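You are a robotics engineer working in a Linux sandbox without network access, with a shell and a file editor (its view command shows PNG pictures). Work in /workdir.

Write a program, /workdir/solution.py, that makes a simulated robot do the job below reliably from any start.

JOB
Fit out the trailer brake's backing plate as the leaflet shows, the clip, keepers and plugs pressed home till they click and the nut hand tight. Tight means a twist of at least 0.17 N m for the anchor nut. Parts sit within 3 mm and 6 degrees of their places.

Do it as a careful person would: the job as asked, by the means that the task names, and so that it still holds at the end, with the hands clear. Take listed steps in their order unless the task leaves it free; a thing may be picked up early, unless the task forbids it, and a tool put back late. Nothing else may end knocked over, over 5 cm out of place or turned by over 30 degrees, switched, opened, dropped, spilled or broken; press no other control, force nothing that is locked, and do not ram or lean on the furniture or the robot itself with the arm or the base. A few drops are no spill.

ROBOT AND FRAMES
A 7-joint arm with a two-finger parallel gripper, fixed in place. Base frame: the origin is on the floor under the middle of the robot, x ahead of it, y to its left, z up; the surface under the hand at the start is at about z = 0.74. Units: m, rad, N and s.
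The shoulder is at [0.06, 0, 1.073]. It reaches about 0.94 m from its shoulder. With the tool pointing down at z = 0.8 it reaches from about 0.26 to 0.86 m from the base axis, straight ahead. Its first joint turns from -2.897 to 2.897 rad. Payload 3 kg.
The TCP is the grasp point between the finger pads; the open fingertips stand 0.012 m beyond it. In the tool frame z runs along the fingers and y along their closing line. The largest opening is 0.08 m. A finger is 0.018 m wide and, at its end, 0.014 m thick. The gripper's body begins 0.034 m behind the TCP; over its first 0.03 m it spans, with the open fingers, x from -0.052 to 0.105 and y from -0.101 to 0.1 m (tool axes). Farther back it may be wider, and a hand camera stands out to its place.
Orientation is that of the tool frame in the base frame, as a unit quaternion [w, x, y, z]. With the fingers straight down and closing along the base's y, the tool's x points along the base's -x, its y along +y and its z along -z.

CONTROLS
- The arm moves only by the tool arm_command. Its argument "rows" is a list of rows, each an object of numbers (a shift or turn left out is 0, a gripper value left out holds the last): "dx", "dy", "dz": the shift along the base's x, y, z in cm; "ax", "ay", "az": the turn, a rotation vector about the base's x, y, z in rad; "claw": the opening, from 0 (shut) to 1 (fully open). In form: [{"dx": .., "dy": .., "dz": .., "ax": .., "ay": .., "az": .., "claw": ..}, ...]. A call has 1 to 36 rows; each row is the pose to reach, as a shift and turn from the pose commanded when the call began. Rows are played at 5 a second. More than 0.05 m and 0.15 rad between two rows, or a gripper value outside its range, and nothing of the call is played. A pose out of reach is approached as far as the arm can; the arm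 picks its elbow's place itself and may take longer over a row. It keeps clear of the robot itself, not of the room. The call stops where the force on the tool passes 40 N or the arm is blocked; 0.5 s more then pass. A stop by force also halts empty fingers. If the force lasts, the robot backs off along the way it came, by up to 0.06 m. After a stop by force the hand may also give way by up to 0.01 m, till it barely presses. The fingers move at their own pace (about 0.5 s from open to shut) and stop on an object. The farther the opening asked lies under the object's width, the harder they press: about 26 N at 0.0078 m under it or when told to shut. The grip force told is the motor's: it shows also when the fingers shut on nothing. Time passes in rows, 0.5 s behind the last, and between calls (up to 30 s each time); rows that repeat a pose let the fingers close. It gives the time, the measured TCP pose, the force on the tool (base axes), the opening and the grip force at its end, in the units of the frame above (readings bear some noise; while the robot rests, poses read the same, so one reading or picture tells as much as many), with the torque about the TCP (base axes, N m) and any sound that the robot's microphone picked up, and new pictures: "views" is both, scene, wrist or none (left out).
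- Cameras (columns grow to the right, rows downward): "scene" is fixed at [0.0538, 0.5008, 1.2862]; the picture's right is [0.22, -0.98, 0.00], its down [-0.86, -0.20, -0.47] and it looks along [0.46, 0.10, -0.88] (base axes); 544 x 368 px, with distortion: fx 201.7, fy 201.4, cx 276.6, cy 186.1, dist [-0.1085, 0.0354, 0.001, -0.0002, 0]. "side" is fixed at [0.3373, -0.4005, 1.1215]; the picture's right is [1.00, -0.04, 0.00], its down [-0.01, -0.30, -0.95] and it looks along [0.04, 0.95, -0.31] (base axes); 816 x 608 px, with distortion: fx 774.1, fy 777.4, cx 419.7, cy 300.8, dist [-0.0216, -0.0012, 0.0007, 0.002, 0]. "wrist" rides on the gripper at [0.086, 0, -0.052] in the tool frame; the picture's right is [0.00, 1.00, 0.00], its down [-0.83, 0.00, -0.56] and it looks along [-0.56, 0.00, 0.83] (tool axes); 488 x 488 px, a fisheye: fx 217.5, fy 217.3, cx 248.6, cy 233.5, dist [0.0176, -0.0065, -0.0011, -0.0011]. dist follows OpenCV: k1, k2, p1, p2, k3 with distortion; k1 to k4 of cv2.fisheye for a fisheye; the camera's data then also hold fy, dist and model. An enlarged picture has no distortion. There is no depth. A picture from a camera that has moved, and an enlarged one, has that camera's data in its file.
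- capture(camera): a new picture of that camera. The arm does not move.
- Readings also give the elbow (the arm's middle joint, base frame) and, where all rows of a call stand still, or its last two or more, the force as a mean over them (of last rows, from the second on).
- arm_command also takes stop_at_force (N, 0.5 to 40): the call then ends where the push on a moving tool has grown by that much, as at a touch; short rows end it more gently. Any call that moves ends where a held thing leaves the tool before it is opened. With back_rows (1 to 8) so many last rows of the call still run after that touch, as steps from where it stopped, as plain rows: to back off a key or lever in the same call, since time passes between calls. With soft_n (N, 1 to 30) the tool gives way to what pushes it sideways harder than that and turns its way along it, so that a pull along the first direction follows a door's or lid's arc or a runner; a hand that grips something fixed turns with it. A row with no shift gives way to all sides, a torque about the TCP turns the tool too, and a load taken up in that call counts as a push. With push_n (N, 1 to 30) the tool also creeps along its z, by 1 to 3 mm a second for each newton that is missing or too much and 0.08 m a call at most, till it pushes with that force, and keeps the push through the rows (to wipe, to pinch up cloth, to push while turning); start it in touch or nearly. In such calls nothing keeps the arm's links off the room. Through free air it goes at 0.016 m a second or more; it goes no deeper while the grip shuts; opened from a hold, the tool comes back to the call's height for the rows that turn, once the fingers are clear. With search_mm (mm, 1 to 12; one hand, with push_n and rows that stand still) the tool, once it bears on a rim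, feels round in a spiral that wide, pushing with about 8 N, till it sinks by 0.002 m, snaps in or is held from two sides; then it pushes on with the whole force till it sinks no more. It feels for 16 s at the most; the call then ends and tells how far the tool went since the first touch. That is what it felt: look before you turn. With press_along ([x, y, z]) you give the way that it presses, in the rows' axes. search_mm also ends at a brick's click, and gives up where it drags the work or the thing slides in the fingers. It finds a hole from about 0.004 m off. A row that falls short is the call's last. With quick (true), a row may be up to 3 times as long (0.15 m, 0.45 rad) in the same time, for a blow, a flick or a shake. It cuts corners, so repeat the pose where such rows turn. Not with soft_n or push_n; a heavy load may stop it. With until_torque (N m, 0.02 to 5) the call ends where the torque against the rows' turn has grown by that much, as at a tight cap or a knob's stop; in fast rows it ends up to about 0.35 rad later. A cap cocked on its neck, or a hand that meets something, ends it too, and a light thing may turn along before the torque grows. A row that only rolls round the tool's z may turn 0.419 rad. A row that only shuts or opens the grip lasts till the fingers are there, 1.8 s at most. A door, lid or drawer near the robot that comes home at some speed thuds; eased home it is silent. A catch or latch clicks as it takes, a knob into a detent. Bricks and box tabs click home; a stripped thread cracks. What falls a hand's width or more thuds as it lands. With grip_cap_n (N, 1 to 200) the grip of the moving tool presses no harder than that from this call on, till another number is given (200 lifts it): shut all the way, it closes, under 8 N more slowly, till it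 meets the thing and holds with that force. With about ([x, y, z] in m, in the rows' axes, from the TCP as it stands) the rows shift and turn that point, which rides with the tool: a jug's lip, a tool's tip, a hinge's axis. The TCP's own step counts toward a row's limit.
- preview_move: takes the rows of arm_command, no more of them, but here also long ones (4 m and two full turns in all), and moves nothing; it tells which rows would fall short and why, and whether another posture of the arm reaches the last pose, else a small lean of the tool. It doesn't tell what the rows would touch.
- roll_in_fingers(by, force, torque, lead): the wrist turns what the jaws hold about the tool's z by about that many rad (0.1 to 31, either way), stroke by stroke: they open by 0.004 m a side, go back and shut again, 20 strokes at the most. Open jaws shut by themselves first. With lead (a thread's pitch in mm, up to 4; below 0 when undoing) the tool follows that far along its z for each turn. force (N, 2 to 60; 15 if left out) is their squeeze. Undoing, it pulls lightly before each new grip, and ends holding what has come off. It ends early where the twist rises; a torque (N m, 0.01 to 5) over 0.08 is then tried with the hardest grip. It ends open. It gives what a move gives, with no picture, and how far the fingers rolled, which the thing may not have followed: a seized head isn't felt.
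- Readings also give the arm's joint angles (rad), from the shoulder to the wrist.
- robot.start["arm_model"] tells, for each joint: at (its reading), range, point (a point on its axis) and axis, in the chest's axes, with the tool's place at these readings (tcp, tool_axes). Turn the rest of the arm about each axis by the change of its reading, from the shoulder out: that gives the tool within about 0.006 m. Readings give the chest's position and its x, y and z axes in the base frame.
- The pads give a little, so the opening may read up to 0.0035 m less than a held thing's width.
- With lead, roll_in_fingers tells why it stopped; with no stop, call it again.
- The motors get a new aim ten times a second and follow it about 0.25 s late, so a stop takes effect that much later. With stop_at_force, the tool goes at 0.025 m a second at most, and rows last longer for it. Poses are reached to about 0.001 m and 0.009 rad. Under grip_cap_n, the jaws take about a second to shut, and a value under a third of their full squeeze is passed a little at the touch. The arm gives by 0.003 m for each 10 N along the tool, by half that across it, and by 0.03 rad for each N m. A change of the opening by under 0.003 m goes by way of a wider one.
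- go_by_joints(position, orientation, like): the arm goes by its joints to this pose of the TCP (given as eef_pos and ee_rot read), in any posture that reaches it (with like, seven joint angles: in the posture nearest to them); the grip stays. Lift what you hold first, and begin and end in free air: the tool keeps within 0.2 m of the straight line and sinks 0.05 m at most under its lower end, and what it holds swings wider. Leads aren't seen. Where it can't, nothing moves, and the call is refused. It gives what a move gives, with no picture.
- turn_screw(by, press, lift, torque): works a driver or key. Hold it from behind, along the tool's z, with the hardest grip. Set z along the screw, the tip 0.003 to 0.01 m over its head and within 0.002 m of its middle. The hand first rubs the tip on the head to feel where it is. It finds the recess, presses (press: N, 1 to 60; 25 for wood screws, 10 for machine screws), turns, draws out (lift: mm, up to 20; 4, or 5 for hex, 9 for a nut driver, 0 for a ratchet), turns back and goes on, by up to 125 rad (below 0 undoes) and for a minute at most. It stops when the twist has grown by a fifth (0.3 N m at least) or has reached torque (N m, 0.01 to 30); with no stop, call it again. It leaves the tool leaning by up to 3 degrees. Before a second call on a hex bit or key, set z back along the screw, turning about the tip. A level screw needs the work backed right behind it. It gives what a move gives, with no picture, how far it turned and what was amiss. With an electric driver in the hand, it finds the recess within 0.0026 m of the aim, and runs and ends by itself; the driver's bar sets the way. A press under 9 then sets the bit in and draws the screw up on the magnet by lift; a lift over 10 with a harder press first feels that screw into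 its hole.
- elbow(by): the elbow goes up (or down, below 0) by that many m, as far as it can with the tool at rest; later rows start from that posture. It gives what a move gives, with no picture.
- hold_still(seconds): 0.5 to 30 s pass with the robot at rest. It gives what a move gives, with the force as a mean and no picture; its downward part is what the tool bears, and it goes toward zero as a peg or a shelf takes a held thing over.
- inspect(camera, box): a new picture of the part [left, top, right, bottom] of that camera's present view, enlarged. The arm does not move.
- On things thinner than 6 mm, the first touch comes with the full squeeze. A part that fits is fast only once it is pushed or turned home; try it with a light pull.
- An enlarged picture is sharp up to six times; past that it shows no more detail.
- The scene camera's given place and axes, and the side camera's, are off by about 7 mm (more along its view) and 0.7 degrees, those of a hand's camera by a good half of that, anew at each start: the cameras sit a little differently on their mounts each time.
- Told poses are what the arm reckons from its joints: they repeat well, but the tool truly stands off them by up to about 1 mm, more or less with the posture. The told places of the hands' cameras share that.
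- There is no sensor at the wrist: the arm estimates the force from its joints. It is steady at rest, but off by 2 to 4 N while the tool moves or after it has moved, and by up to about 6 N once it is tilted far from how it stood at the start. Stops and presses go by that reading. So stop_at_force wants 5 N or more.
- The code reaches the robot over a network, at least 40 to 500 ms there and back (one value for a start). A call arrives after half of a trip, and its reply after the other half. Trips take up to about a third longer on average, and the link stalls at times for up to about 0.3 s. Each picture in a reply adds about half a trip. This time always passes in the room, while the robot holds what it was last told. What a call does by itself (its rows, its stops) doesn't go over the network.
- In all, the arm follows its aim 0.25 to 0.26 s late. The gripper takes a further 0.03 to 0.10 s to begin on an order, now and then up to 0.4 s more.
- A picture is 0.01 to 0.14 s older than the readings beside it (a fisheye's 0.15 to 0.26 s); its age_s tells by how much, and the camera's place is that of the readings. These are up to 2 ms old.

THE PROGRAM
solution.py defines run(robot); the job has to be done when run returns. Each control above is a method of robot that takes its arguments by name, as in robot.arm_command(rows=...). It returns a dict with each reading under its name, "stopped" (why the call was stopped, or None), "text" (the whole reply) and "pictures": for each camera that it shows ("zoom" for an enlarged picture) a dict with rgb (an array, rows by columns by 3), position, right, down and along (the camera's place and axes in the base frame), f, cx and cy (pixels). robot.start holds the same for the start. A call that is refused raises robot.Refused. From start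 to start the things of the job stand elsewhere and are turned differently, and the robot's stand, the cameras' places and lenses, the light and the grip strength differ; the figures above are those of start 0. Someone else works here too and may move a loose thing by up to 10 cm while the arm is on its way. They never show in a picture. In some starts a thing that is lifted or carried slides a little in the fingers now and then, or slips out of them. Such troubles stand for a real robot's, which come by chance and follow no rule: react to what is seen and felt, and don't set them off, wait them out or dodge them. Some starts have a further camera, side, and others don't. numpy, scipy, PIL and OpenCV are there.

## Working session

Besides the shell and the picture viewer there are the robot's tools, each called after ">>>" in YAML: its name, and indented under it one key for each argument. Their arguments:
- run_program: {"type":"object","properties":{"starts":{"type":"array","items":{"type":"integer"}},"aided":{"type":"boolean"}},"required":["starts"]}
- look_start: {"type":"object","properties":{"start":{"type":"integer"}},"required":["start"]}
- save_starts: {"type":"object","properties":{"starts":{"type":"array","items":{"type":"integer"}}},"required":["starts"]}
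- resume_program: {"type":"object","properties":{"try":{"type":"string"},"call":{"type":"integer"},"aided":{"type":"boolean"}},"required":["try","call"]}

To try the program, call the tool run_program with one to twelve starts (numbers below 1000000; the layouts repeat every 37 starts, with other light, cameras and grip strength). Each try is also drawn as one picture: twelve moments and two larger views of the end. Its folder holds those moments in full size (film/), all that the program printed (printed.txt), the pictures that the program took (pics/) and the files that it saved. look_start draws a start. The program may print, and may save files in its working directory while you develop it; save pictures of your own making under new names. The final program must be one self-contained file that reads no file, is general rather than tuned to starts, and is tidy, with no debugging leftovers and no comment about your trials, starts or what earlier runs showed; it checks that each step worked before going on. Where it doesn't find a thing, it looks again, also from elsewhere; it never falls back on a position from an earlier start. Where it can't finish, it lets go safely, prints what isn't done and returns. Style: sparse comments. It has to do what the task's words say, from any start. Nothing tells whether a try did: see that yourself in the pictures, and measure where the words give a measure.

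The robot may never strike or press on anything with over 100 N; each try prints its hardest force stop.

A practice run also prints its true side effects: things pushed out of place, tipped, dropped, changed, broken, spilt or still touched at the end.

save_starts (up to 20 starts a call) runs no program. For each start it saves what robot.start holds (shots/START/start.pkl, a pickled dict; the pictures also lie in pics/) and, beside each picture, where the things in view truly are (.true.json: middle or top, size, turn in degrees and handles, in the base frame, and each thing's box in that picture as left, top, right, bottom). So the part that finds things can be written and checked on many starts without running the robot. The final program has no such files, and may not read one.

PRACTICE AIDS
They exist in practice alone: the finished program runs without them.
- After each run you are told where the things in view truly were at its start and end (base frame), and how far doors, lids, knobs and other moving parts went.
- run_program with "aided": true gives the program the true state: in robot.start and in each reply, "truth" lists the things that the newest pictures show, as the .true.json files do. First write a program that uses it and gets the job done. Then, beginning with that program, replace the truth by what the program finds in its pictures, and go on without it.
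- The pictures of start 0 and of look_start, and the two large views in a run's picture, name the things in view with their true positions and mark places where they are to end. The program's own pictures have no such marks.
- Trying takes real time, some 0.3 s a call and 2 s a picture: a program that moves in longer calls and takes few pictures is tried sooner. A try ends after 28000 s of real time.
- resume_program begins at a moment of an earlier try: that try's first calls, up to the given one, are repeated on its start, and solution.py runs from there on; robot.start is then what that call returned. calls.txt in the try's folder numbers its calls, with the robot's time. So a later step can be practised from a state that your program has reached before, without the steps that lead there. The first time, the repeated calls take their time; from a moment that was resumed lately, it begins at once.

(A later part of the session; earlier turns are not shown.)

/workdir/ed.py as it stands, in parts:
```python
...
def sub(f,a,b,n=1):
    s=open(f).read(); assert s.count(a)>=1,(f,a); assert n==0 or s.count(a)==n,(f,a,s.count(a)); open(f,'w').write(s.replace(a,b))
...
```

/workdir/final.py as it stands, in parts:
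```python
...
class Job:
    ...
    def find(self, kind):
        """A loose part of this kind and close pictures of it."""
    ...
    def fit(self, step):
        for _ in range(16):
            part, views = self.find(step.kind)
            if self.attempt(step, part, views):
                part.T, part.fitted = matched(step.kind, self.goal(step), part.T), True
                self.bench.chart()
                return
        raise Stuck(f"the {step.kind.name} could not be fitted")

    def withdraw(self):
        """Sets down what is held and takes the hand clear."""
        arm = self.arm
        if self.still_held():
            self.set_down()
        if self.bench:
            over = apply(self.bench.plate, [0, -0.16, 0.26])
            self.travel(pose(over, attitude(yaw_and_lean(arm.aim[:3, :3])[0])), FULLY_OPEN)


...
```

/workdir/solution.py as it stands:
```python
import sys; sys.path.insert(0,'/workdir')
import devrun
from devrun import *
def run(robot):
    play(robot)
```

```bash
cd /workdir && cat src/e_plan.py
```

```text
# ---------------------------------------------------------------- planning grasps

MARGINS = (1 * MM, 2 * MM, 4 * MM, 7 * MM)
CRAMPED = {1 * MM: 0.7, 2 * MM: 0.25, 4 * MM: 0.08, 7 * MM: 0.0}
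FLIPPED = pose(R=rot(np.pi * X))

# The round band that the fingers take: its radius and its ends along the axis, in mm.
BANDS = {"green spring": (10.9, -4.5, 4.5), "magnet": (24.9, -10, 9), "clip": (9, -6.8, 6), "plug": (10.95, -2.45, 7.5),
         "seat": (10.95, -2.7, 2.7), "red spring": (8.45, -9, 9), "keeper": (10.95, -5.4, 4.6),
         "washer": (21.95, -1.6, 1.6), "nut": (11.1, -5, 5), "adjuster": (7, 13, 31)}


def cost_of(option):
    return option[0]


class Obstacles:
    """The heights that the hand has to stay above."""

    def __init__(self, bench, without=None, extra=None):
        self.into = inv(bench.frame)
        self.heights = bench.heights(without)
        if extra is not None:
            bench.stamp(self.heights, bench.local(extra))
        self.grown = [cv2.dilate(self.heights, disc(margin)) for margin in MARGINS]

    def depth(self, T, points, margin=0):
        """How far the points at T dip into the obstacles, widened by that one of the margins."""
        local = apply(self.into @ T, points)
        return (self.grown[margin][cells(local)] - local[:, 2]).max()

    def room(self, T, *gaps):
        """The widest margin that the hand at T keeps, or 0."""
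        points, corners = hand_points(*gaps)
        if self.depth(T, corners) > -0.7 * MM:
            return 0
        local = apply(self.into @ T, points)
        index, lowest = cells(local), local[:, 2] - 0.7 * MM
        kept = 0
        for margin, grown in zip(MARGINS, self.grown):
            if (grown[index] > lowest).any():
                break
            kept = margin
        return kept


class Grasp:
    """The tool's pose in the part's frame, and the width between the pads."""

    def __init__(self, G, width, cost, spins=(0.0,), slant=0.0, askew=0.0):
        self.G, self.width, self.cost, self.spins, self.slant = G, width, cost, spins, slant
        self.askew = pose(R=rot(askew * X))
        self.span = width + 0.02 * abs(np.sin(askew))


class Reach:
    """A chosen grasp: the tool's pose in the part's frame before and after the fingers shut."""

    def __init__(self, part, grasp, T, opening):
        self.before = inv(part.T) @ T
        self.after = self.before @ inv(grasp.askew)
        self.width, self.span, self.opening = grasp.width, grasp.span, opening


def band_grasps(kind, slants, corners=False):
    """Grasps across a round part, with the tool at these slants to the part's axis."""
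    radius, low, high = np.array(BANDS[kind.name]) * MM
    along = np.linspace(-0.5, 0.5, 21) * (high - low)
    spins = np.radians(np.arange(30 * corners, 360, 60 if kind.name == "nut" else 15))
    width = 2 * radius / np.cos(np.pi / 6 * corners)
    grasps = []
    for slant in np.radians(slants):
        R = STRAIGHT_DOWN @ rot(slant * Y)
        for x in (0, -3, 3, -6, 6) if abs(slant) > 0.45 else (0,):
            for z in (2, 4, 6, 7.5, 9, 10, 10.6, 11.2) if x == 0 else (6, 9, 10.6):
                spot = np.array([x, 0, z]) * MM
                line = spot + along[:, None] * R[2]
                length = ((abs(line[:, 0]) < 8 * MM) & (abs(line[:, 2] - 3.5 * MM) < 8.2 * MM)).mean() * (high - low)
                if length >= min(0.6 * (high - low), 6 * MM):
                    cost = 1.5 * max(0, 1 - length / min(high - low, 0.016)) + 0.02 * abs(x) + 0.01 * z + 0.6 * corners
                    grasps.append(Grasp(pose((low + high) / 2 * Z - R @ spot, R), width, cost, spins, slant))
    return grasps


def end_grasps(width, back, cost=0.0):
    """Grasps on two faces square to a round part's axis, the pads' tips so far back from the axis."""
    R = np.array([Y, Z, X]).T
    spins = np.radians(np.arange(0, 360, 10))
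    return [Grasp(pose(-R[:, 2] * (FINGERTIP + back), R @ rot(turn * Z)), width, cost, spins) for turn in (0, np.pi)]


def arc_grasps(kind, slants, askews=(0,)):
    """Grasps across the lever's bow or a shoe's rim; askew ones tip the part as the fingers shut."""
    if kind.name == "lever":
        angles, best, leeway, radius, tips, width = np.arange(141, 241, 2), 195, 25, 59.9 * MM, 1.2 * MM, 18 * MM
    else:
        angles, best, leeway, radius, tips, width = np.arange(-54, 64, 3), 6, 11, 121.7 * MM, 23.2 * MM, 7 * MM
    if kind.name == "brown shoe":
        angles, best = 180 - angles[5:-3], 180 - best
    grasps = []
    for angle, turn, slant, askew in itertools.product(angles, (-90, 90), np.radians(slants), np.radians(askews)):
        R = attitude(np.radians(angle + turn)) @ rot(slant * Y)
        outward = heading(np.radians(angle))
        dip = max(0, (R @ rot(askew * X))[:, 2] @ outward)  # The inner finger then hangs lower, over the web.
        if dip > 0.25:
            continue
        tip = radius * outward + (tips + 9 * MM * abs(np.sin(slant)) + 0.024 * dip) * Z
        off_centre = abs(angle - best) / leeway
        cost = min(off_centre ** 2, off_centre) + 2 * abs(slant) + 3 * abs(askew)
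        grasps.append(Grasp(pose(tip - FINGERTIP * R[:, 2], R), width, cost, askew=askew))
    return grasps


def fitting_grasps(kind):
    """The grasps in which a part can be put in its place."""
    if not kind.round:
        return [grasp for grasp in arc_grasps(kind, (0, -12, 12, -24, 24)) if grasp.cost < 1.5]
    if kind.name == "adjuster":
        return end_grasps(5.8 * MM, 8.2 * MM)
    grasps = band_grasps(kind, (0,) if kind.name in ("nut", "washer") else (0, -8, 8, -16, 16))
    for grasp in grasps:
        grasp.cost += 4 * abs(grasp.slant)
    return grasps


def moving_grasps(kind):
    """All grasps that hold a part, each with a guess at the cost of the pose it can be set down in."""
    if not kind.round:
        askews = (0,) if kind.name == "lever" else (0, -12, 12, -24, 24, -34, 34)
        return [(0, grasp) for grasp in arc_grasps(kind, (0, -15, 15, -30, 30, 45), askews)]
    slants = range(-100, 101, 5) if kind.reversible else range(-180, 180, 5)
    grasps = band_grasps(kind, slants) + band_grasps(kind, slants, True) * (kind.name == "nut")
    if kind.name == "adjuster":
        return [(0, grasp) for grasp in grasps + fitting_grasps(kind)]
    beyond = [max(grasp.slant - 0.8, -0.5 - grasp.slant, 0) for grasp in grasps]
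    ends = [grasp for back, cost in ((-5, 0.8), (-1.5, 1.4), (1.5, 2.2)) if kind.radius < 0.02
            for grasp in end_grasps(np.ptp(kind.cloud[:, 2]), back * MM, cost)]
    return [(2 * round(b / 1.57 + 0.3) + 6 * min(b % 1.57, 0.3) ** 2, grasp) for b, grasp in zip(beyond, grasps)] + [
        (2, grasp) for grasp in ends]


def matched(kind, goal, T):
    """Of the poses that are as good as the goal for a round part, the one nearest to T."""
    if not kind.round:
        return goal
    axis = goal[:3, 2] * (np.sign(goal[:3, 2] @ T[:3, 2]) if kind.reversible else 1)
    return pose(goal[:3, 3], swing(T[:3, 2], axis) @ T[:3, :3])


def sits_at(kind, goal, T):
    miss = difference(T @ pose(kind.middle), matched(kind, goal, T) @ pose(kind.middle))
    return norm(miss[:3]) < 2.5 * MM and norm(miss[3:]) < np.radians(5)


def way_out(T):
    """The most upward direction in which open fingers leave a part."""
    return unit(Z - T[2, 1] * T[:3, 1])


def levelled(kind, T):
    """A round part's pose, turned about its own axis till its y is level."""
    return T @ spun(bearing(T[2, :3])) if kind.round and kind.name != "nut" and abs(T[2, 2]) < 0.999 else T


def at_rest(kind, T):
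    """The attitude into which a part falls when it is let go on a level surface."""
    if kind.round:
        rest = np.round(angle_between(T[:3, 2], Z) / (np.pi / 2)) * np.pi / 2
        axis = np.sin(rest) * unit(T[:3, 2] * [1, 1, 0]) + np.cos(rest) * Z
        return pose(T[:3, 3], swing(T[:3, 2], axis) @ T[:3, :3])
    return pose(apply(T, kind.middle), swing(T[:3, 2], Z) @ T[:3, :3]) @ pose(-kind.middle)


class Planner:
    def __init__(self, arm, bench):
        self.arm, self.bench = arm, bench
        self.failed = []

    def strain(self, T):
        """The cost of a tool pose for the arm, infinite if it is out of reach."""
        if T[2, 2] > -0.45 or not self.arm.reaches(T):
            return np.inf
        spare, _, sway, roll = self.arm.posture(T)
        tried = sum(norm(difference(T, F) * [1, 1, 1, 0.04, 0.04, 0.04]) < 0.012 for F in self.failed)
        return (0.5 * (1 + T[2, 2]) + 10 * max(0, 0.03 - spare) + 0.1 * sway ** 2 + 0.015 * abs(roll - self.arm.roll)
                + 0.6 * tried)

    def holds(self, obstacles, kind, poses, width, bound):
        """Those of the tool poses that are free and cheaper than the bound: cost, pose and opening to use."""
        found = []
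        for T in poses:
            if T[2, 2] > -0.45:
                continue
            best = bound, None
            for spare, extra in ((8 * MM, 0), (5.5 * MM, 0.3)):
                gaps = (width + spare, width)[:1 + (kind.round and kind.name != "adjuster")]
                room = obstacles.room(T, *gaps)
                if room and abs(T[2, 1]) > 0.05:
                    room = min([room] + [obstacles.room(shifted(T, d * way_out(T)), gaps[0]) for d in (0.008, 0.025)])
                if room and CRAMPED[room] + extra < best[0]:
                    best = CRAMPED[room] + extra, gaps[0]
                if room > 1.5 * MM:
                    break
            cost = best[0] + self.strain(T) if best[1] else bound
            if cost < bound:
                found.append((cost, T, best[1]))
        return sorted(found, key=cost_of) + [(np.inf, None, None)]

    def taking(self, obstacles, kind, T, grasp, bound):
        sides = [T] + [T @ FLIPPED] * kind.reversible
        poses = [levelled(kind, side) @ spun(spin) @ grasp.G @ grasp.askew for side in sides for spin in grasp.spins]
        return self.holds(obstacles, kind, poses, grasp.span, bound)[0]

    def placing(self, obstacles, kind, goal, G, width):
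        """The best tool pose that has a part, held with G, in its place."""
        if kind.name == "adjuster":
            down = goal @ spun(bearing(-goal[2, :3]))
            poses = [down @ side @ spun(-bearing(G[:3, 2])) @ G for side in (np.eye(4), FLIPPED)]
        elif kind.round:
            G = FLIPPED @ G if kind.reversible and G[2, 2] > 0 else G
            poses = [goal @ spun(spin) @ G for spin in np.radians(np.arange(0, 360, 10))]
        else:
            poses = [goal @ G]
        return self.holds(obstacles, kind, poses, width, 9)[0]

    def around_goal(self, part, goal):
        return Obstacles(self.bench, part, None if part.kind.round else apply(goal, part.kind.cloud))

    def around_part(self, part):
        """The obstacles for taking a part, and the part as it rests on the map."""
        gap = self.bench.gap(part.kind, part.T)
        resting = Part(part.kind, shifted(part.T, -gap * Z) if -5 * MM < gap < 2 * MM else part.T)
        return Obstacles(self.bench, part, None if part.kind.round else apply(resting.T, part.kind.cloud)), resting

    def direct(self, part, goal):
        """How to take the part so that it can go straight to its place."""
        (here, resting), there = self.around_part(part), self.around_goal(part, goal)
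        best = 3.0, None
        for grasp in sorted(fitting_grasps(part.kind), key=lambda grasp: grasp.cost):
            if grasp.cost >= best[0]:
                break
            cost, T, opening = self.taking(here, part.kind, resting.T, grasp, best[0] - grasp.cost)
            if T is not None:
                cost += grasp.cost + self.placing(there, part.kind, goal, grasp.G, grasp.width)[0]
                if cost < best[0]:
                    best = cost, Reach(resting, grasp, T, opening)
        return best[1]

    def indirect(self, part):
        """How to take the part so that it can be set down more handily."""
        kind = part.kind
        (here, resting), there = self.around_part(part), Obstacles(self.bench, part)
        takes, bound = [], np.inf
        for guess, grasp in sorted(moving_grasps(kind), key=lambda option: option[0] + option[1].cost):
            if grasp.cost + guess > bound:
                break
            cost, T, opening = self.taking(here, kind, resting.T, grasp, 3)
            if T is not None:
                takes.append((cost + grasp.cost + guess, cost + grasp.cost, Reach(resting, grasp, T, opening)))
                bound = min(bound, takes[-1][0] + 0.8)
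        spots = self.free_spots(there, kind, part.centre)[:3]
        best = np.inf, None
        for _, cost, reach in sorted(takes, key=cost_of)[:20]:
            cost += self.laying(there, spots, kind, reach.after, reach.width, hasty=True)[0]
            if cost < best[0]:
                best = cost, reach
        return best[1]

    def drawing(self, part, reach):
        """Where a far shoe or lever can be drawn to, low over the table: the tool's pose and the lift on the way."""
        kind, obstacles, start = part.kind, Obstacles(self.bench, part), part.T @ reach.before
        body = np.vstack([apply(inv(reach.before), kind.sparse), apply(inv(reach.after), kind.sparse),
                          hand_points(reach.width)[0]])
        toward, options = bearing(self.arm.shoulder - part.centre), []
        for far, way, turn in itertools.product(np.arange(0.03, 0.2, 0.015), np.arange(-1.5, 1.6, 0.25),
                                                (0, -0.35, 0.35)):
            step = np.r_[far * heading(toward + way), turn * Z]
            there = nudged(start, step) @ inv(reach.before)
            under = obstacles.grown[3][cells(self.bench.local(apply(there, kind.sparse)))]
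            if TABLE - MM < under.min() and under.max() < BOARD + MM:
                there = shifted(there, obstacles.depth(there, kind.sparse) * Z)
                lift = 4 * MM + max(obstacles.depth(nudged(start, t * step), body, 2) for t in np.linspace(0, 1, 12))
                out = norm((there @ reach.before)[:2, 3] - self.arm.shoulder[:2])
                options.append((10 * max(out - 0.72, 0) + 2 * far + 0.5 * abs(turn) + 15 * lift, there, lift))
        best = np.inf, None
        for cost, there, lift in sorted(options, key=cost_of)[:30]:
            T = there @ reach.before
            if cost < best[0] and lift < 0.04 and self.arm.reaches(T) and obstacles.room(T, reach.opening):
                best = min(best, (cost + self.next_take(obstacles, kind, there), (T, lift)), key=cost_of)
        return best[1]

    def freer_places(self, obstacles, part):
        """The shifts that would leave a part easier to grasp, each with its cost."""
        kind, floor, shifts = part.kind, cv2.erode(obstacles.grown[0], disc(3 * MM)), []
        upright = part.T @ FLIPPED if kind.round and part.T[2, 2] < 0 else part.T
        points = self.bench.local(apply(part.T, kind.cloud))
        beyond = floor.copy()  # What the part already leans on or lies under is not in its way.
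        beyond[cells(points)] = np.minimum(floor[cells(points)], points[:, 2].min())
        beyond = -closed(-beyond)
        for way in np.arange(16) * np.pi / 8:
            for far in np.arange(1, 13) * 5 * MM:
                there = shifted(part.T, far * heading(way))
                points = self.bench.local(apply(there, kind.cloud))
                if (points[:, 2] - beyond[cells(points)]).min() < -1 * MM or floor[cells(points)].min() < TABLE - MM:
                    break
                drop = (points[:, 2] - floor[cells(points)]).min()
                if round(far / MM) in (15, 20, 30, 45, 60) and drop > -1 * MM:
                    unsure = 40 * drop + 0.5 * (not self.bench.bears(kind, shifted(there, -drop * Z)))
                    cost = self.next_take(obstacles, kind, shifted(upright, far * heading(way)))
                    shifts.append((cost + unsure + (8 * far if cost < 2.5 else 0.5 - 8 * far), far * heading(way)))
        return sorted(shifts, key=cost_of)

    def touches(self, obstacles, part, shift):
        """Poses in which the shut fingers can move a part along, from behind or by pressing on it, with their costs."""
        body, ahead = apply(part.T, part.kind.sparse), unit(shift)
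        low, high = body[:, 2].min(), body[:, 2].max()
        summit, hand = body[body[:, 2] > high - 0.5 * MM].mean(0), hand_points(0)[0]
        leeway = min(high - low - 3 * MM, 0.6 * (high - low))
        offsets = [0 * X]
        if abs(part.T[2, 2]) > 0.99:
            offsets += [0.6 * part.kind.radius * heading(a) for a in np.arange(8) * np.pi / 4]
        leans = [0 * X] + [0.3 * heading(a) for a in np.arange(6) * np.pi / 3]
        for turn, lean in itertools.product(range(0, 360, 30), leans):
            R = attitude(bearing(ahead) + np.radians(turn), lean)
            tips = hand @ R.T
            foot = tips[tips[:, 2] < tips[:, 2].min() + 0.3 * MM].mean(0)
            places = [(0.3 + 0.7 * (high - low > 8 * MM) + 20 * norm(offset), summit + offset, 0) for offset in offsets]
            if turn % 90 == 0:
                pushing = tips[tips[:, 2] < foot[2] + high - low] - foot
                behind = ((part.centre - body) @ ahead).max() + (pushing @ ahead).max()
                places.append((0, np.r_[(part.centre - (behind + 3 * MM) * ahead)[:2], low + 1.2 * MM], leeway))
            for cost, place, allowed in places:
                T = pose(place - foot, R)
                rise = -np.inf
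                for t in np.linspace(0, 1, 5):
                    if rise < allowed - MM:
                        rise = max(rise, obstacles.depth(shifted(T, t * (shift + 3 * MM * ahead)), hand, 1))
                if rise < allowed - MM and self.arm.reaches(shifted(T, shift)):
                    T = shifted(T, max(0, rise + 1.2 * MM) * Z * (allowed > 0))
                    yield cost + self.strain(T) + norm(lean), T, allowed == 0

    def shoving(self, part):
        """How to shove a part that can't be grasped: the tool's pose, whether it presses on top, and the shift."""
        obstacles, resting = self.around_part(part)
        best = np.inf, None
        for cost, shift in self.freer_places(obstacles, resting)[:25]:
            if cost < best[0]:
                for effort, T, pressing in self.touches(obstacles, resting, shift):
                    best = min(best, (cost + effort, (T, pressing, shift)), key=cost_of)
        return best[1]

    def free_spots(self, obstacles, kind, near):
        """Flat, open places within easy reach, the best first."""
        heights = obstacles.heights
        steps = cv2.dilate(heights, np.ones((3, 3))) - cv2.erode(heights, np.ones((3, 3))) > 1.5 * MM
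        flat, wide = (cv2.distanceTransform((~mask).astype(np.uint8), cv2.DIST_L2, 3)[::8, ::8] * CELL
                      for mask in (steps | (heights > BOARD + MM), heights > BOARD + 6 * MM))
        u, v = np.mgrid[:MAP_SIZE[0]:8, :MAP_SIZE[1]:8] * CELL + MAP_CORNER[:, None, None]
        grid = np.dstack([u, v, heights[::8, ::8]])
        points = apply(self.bench.frame, grid)
        out = norm((points - self.arm.shoulder)[..., :2])
        worth = np.minimum(wide, 0.11) - 0.06 * norm(points - near) - 0.3 * np.maximum(abs(out - 0.58) - 0.08, 0)
        worth[(flat < min(kind.radius, 0.06) + 0.012) | (out > 0.75) | (out < 0.34) | (abs(grid[..., 0]) > 0.5)
              | (abs(grid[..., 1] - 0.04) > 0.2)] = -9
        spots = []
        while len(spots) < 10 and worth.max() > -9:
            spots.append(points[np.unravel_index(worth.argmax(), worth.shape)])
            worth[norm(points - spots[-1]) < 0.04] = -9
        return spots

    def next_take(self, obstacles, kind, T):
        """The cost of taking up a part again that was let go at T, in a grasp that brings it on."""
        T = at_rest(kind, T)
        T = shifted(T, -self.bench.gap(kind, T) * Z)
        if kind.round and kind.name != "adjuster" and abs(T[2, 2]) < 0.5:
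            grasps = band_grasps(kind, (-40, 56), kind.name == "nut")
            grasps = [grasp for grasp in grasps if grasp.cost < 1 and abs(inv(grasp.G)[0, 3]) < 3 * MM][::2]
        else:
            grasps = sorted(fitting_grasps(kind), key=lambda grasp: grasp.cost)[:8]
        best = 2.5
        for grasp in grasps:
            best = min(best, self.taking(obstacles, kind, T, grasp, best)[0])
            if best < 0.3:
                break
        return best

    def laying(self, obstacles, spots, kind, G, width, hasty=False):
        """How to set down a part held with G as near upright as can be: the cost, the tool's pose and the opening."""
        if kind.reversible and G[2, 2] > 0:
            G = FLIPPED @ G
        rests = [(0, 0), (np.pi / 2, 2), (np.pi, 4)] if kind.round else [(0, 0)]
        if kind.name == "adjuster":
            rests = [(np.pi / 2, 0)]
        options = []
        for tilt in np.radians(np.arange(-40, 54, 3)):
            R = attitude(0) @ rot(tilt * Y)
            lean = angle_between((R @ G[:3, :3].T)[:, 2], Z)
            options += [(cost + 16 * (lean - rest) ** 2 + 0.2 * tilt ** 2, R)
                        for rest, cost in rests if abs(lean - rest) < 0.35]
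        best = np.inf, None, None
        for cost, R in sorted(options, key=cost_of):
            body = apply(pose(R=R) @ inv(G), kind.sparse)
            foot = np.r_[apply(pose(R=R) @ inv(G), kind.middle)[:2], body[:, 2].min()]
            tips, corners = (points @ R[2] - foot[2] for points in (FINGER_POINTS, hand_points(width)[1]))
            drop = max(1.2 * MM - tips.min(), 0)
            cost += 120 * drop
            if drop > 4 * MM or corners.min() + drop < -8 * MM:
                continue
            for k, spot in enumerate(spots):
                bound = best[0] - cost - 0.03 * k - 0.3
                if bound < 0:
                    break
                poses = [pose(spot + drop * Z) @ spun(yaw) @ pose(-foot, R) for yaw in np.arange(12) * np.pi / 6]
                poses = [T for T in poses if obstacles.depth(T @ inv(G), kind.sparse, 2) < MM]
                for found, T, opening in self.holds(obstacles, kind, poses, width, bound)[:-1]:
                    found += cost + 0.03 * k
                    if found < best[0] - 0.3:
                        found += 0 if hasty else self.next_take(obstacles, kind, T @ inv(G))
                        best = min(best, (found, T, opening), key=cost_of)
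        return best
```

```bash
cd /workdir && cp -r src tmp/src_022 && cat ed.py && cat build.py && cat lint.py && grep -il "crack" runs/02*/calls.log | head; grep -h -o "heard[^]]*" runs/022*/calls.log | sed 's/[0-9.]\+//g' | sort | uniq -c | sort -rn | head
```

```text
A,B,C,D,E,F=['/workdir/src/'+x for x in ('a_geo.py','b_models.py','c_arm.py','d_see.py','e_plan.py','f_job.py')]
def sub(f,a,b,n=1):
    s=open(f).read(); assert s.count(a)>=1,(f,a); assert n==0 or s.count(a)==n,(f,a,s.count(a)); open(f,'w').write(s.replace(a,b))
def between(f,a,b,new):
    """replace from the start of a up to (not including) b; b=None: to the end"""
    s=open(f).read(); assert s.count(a)==1,(f,a,s.count(a)); i=s.index(a); j=len(s) if b is None else s.index(b,i+1)
    open(f,'w').write(s[:i]+new+s[j:])
import glob,re
out=[]
for f in sorted(glob.glob('/workdir/src/*.py')):
    out+=[l for l in open(f).read().splitlines() if not l.rstrip().endswith('# dev')]
s='\n'.join(out)+'\n'
compile(s,'solution.py','exec')
open('/workdir/final.py','w').write(s); print(len(out),'lines')
import ast,re,collections
src=open('/workdir/final.py').read(); t=ast.parse(src)
loads=collections.Counter(); attrs=collections.Counter()
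for n in ast.walk(t):
    if isinstance(n,ast.Name) and isinstance(n.ctx,ast.Load): loads[n.id]+=1
    if isinstance(n,ast.Attribute) and isinstance(n.ctx,ast.Load): attrs[n.attr]+=1
for n in t.body:
    if isinstance(n,(ast.FunctionDef,ast.ClassDef)) and not loads[n.name] and n.name!='run': print('unused',n.name)
    if isinstance(n,ast.Assign):
        for x in ast.walk(n):
            if isinstance(x,ast.Name) and isinstance(x.ctx,ast.Store) and not loads[x.id]: print('unused const',x.id)
    if isinstance(n,ast.ClassDef):
        for m in n.body:
            if isinstance(m,ast.FunctionDef) and not attrs[m.name] and m.name!='__init__': print('unused method',n.name,m.name)
for n in ast.walk(t):
    if isinstance(n,ast.Attribute) and isinstance(n.ctx,ast.Store) and not attrs[n.attr]: print('unused attr',n.attr,n.lineno)
    if isinstance(n,ast.FunctionDef):
        st={x.id for x in ast.walk(n) if isinstance(x,ast.Name) and isinstance(x.ctx,ast.Store)}|{a.arg for a in n.args.args}
        ld={x.id for x in ast.walk(n) if isinstance(x,ast.Name) and isinstance(x.ctx,ast.Load)}
        for v in st-ld-{'_','self'}: print('unused local',n.name,v,n.lineno)
import builtins
defined={n.name for n in ast.walk(t) if isinstance(n,(ast.FunctionDef,ast.ClassDef))}|{x.id for x in ast.walk(t) if isinstance(x,ast.Name) and isinstance(x.ctx,ast.Store)}|{a.arg for n in ast.walk(t) if isinstance(n,ast.arguments) for a in n.args+n.kwonlyargs+[x for x in (n.vararg,n.kwarg) if x]}|set(dir(builtins))|{'np','cv2','functools','itertools','ConvexHull','Rotation','trouble'}
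print('undefined',set(loads)-defined)
print('long lines',[(i+1,len(l)) for i,l in enumerate(src.splitlines()) if len(l)>125])
print([ (i+1,l.strip()) for i,l in enumerate(src.splitlines()) if re.search(r'#(?! -----)',l)])
     48 heard: snap'
     12 heard: snap', "stopped in row : the force on the tool changed by as much as was asked; the commanded pose now lies on the row's line, as far along as the tool got"
```

```bash
cd /workdir && cat > tmp/e.py <<'EOF'
from ed import *
sub(F,"for _ in range(16):\n            part, views = self.find(step.kind)","for _ in range(24):\n            part, views = self.find(step.kind)")
sub(F,"[0, -0.16, 0.26]","[0, -0.05, 0.26]")
EOF
PYTHONPATH=. python3 tmp/e.py && python3 build.py && python3 lint.py && awk 'length>120' final.py && cp final.py solution.py && cp final.py tmp/solution_023.py && cp -r src tmp/src_023
```

```text
2383 lines
undefined set()
long lines []
[(403, "# Plate frame, in mm: origin in the middle of the plate's face, y toward its TOP mark."), (964, "# Log red over green, log blue over green (both against the plate's grey), and their spread."), (1342, "# One picture tells little of a small part's distance, and parts slide downward rather than sideways."), (1356, '# The round band that the fingers take: its radius and its ends along the axis, in mm.'), (1453, 'dip = max(0, (R @ rot(askew * X))[:, 2] @ outward)  # The inner finger then hangs lower, over the web.'), (1646, 'beyond = floor.copy()  # What the part already leans on or lies under is not in its way.'), (1891, "# With the plate in the middle of each picture, the camera's roll can't be told from the plate's turn."), (2054, 'part.doubted = True  # Moved, or only hidden from here: the next close look tells.')]
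```

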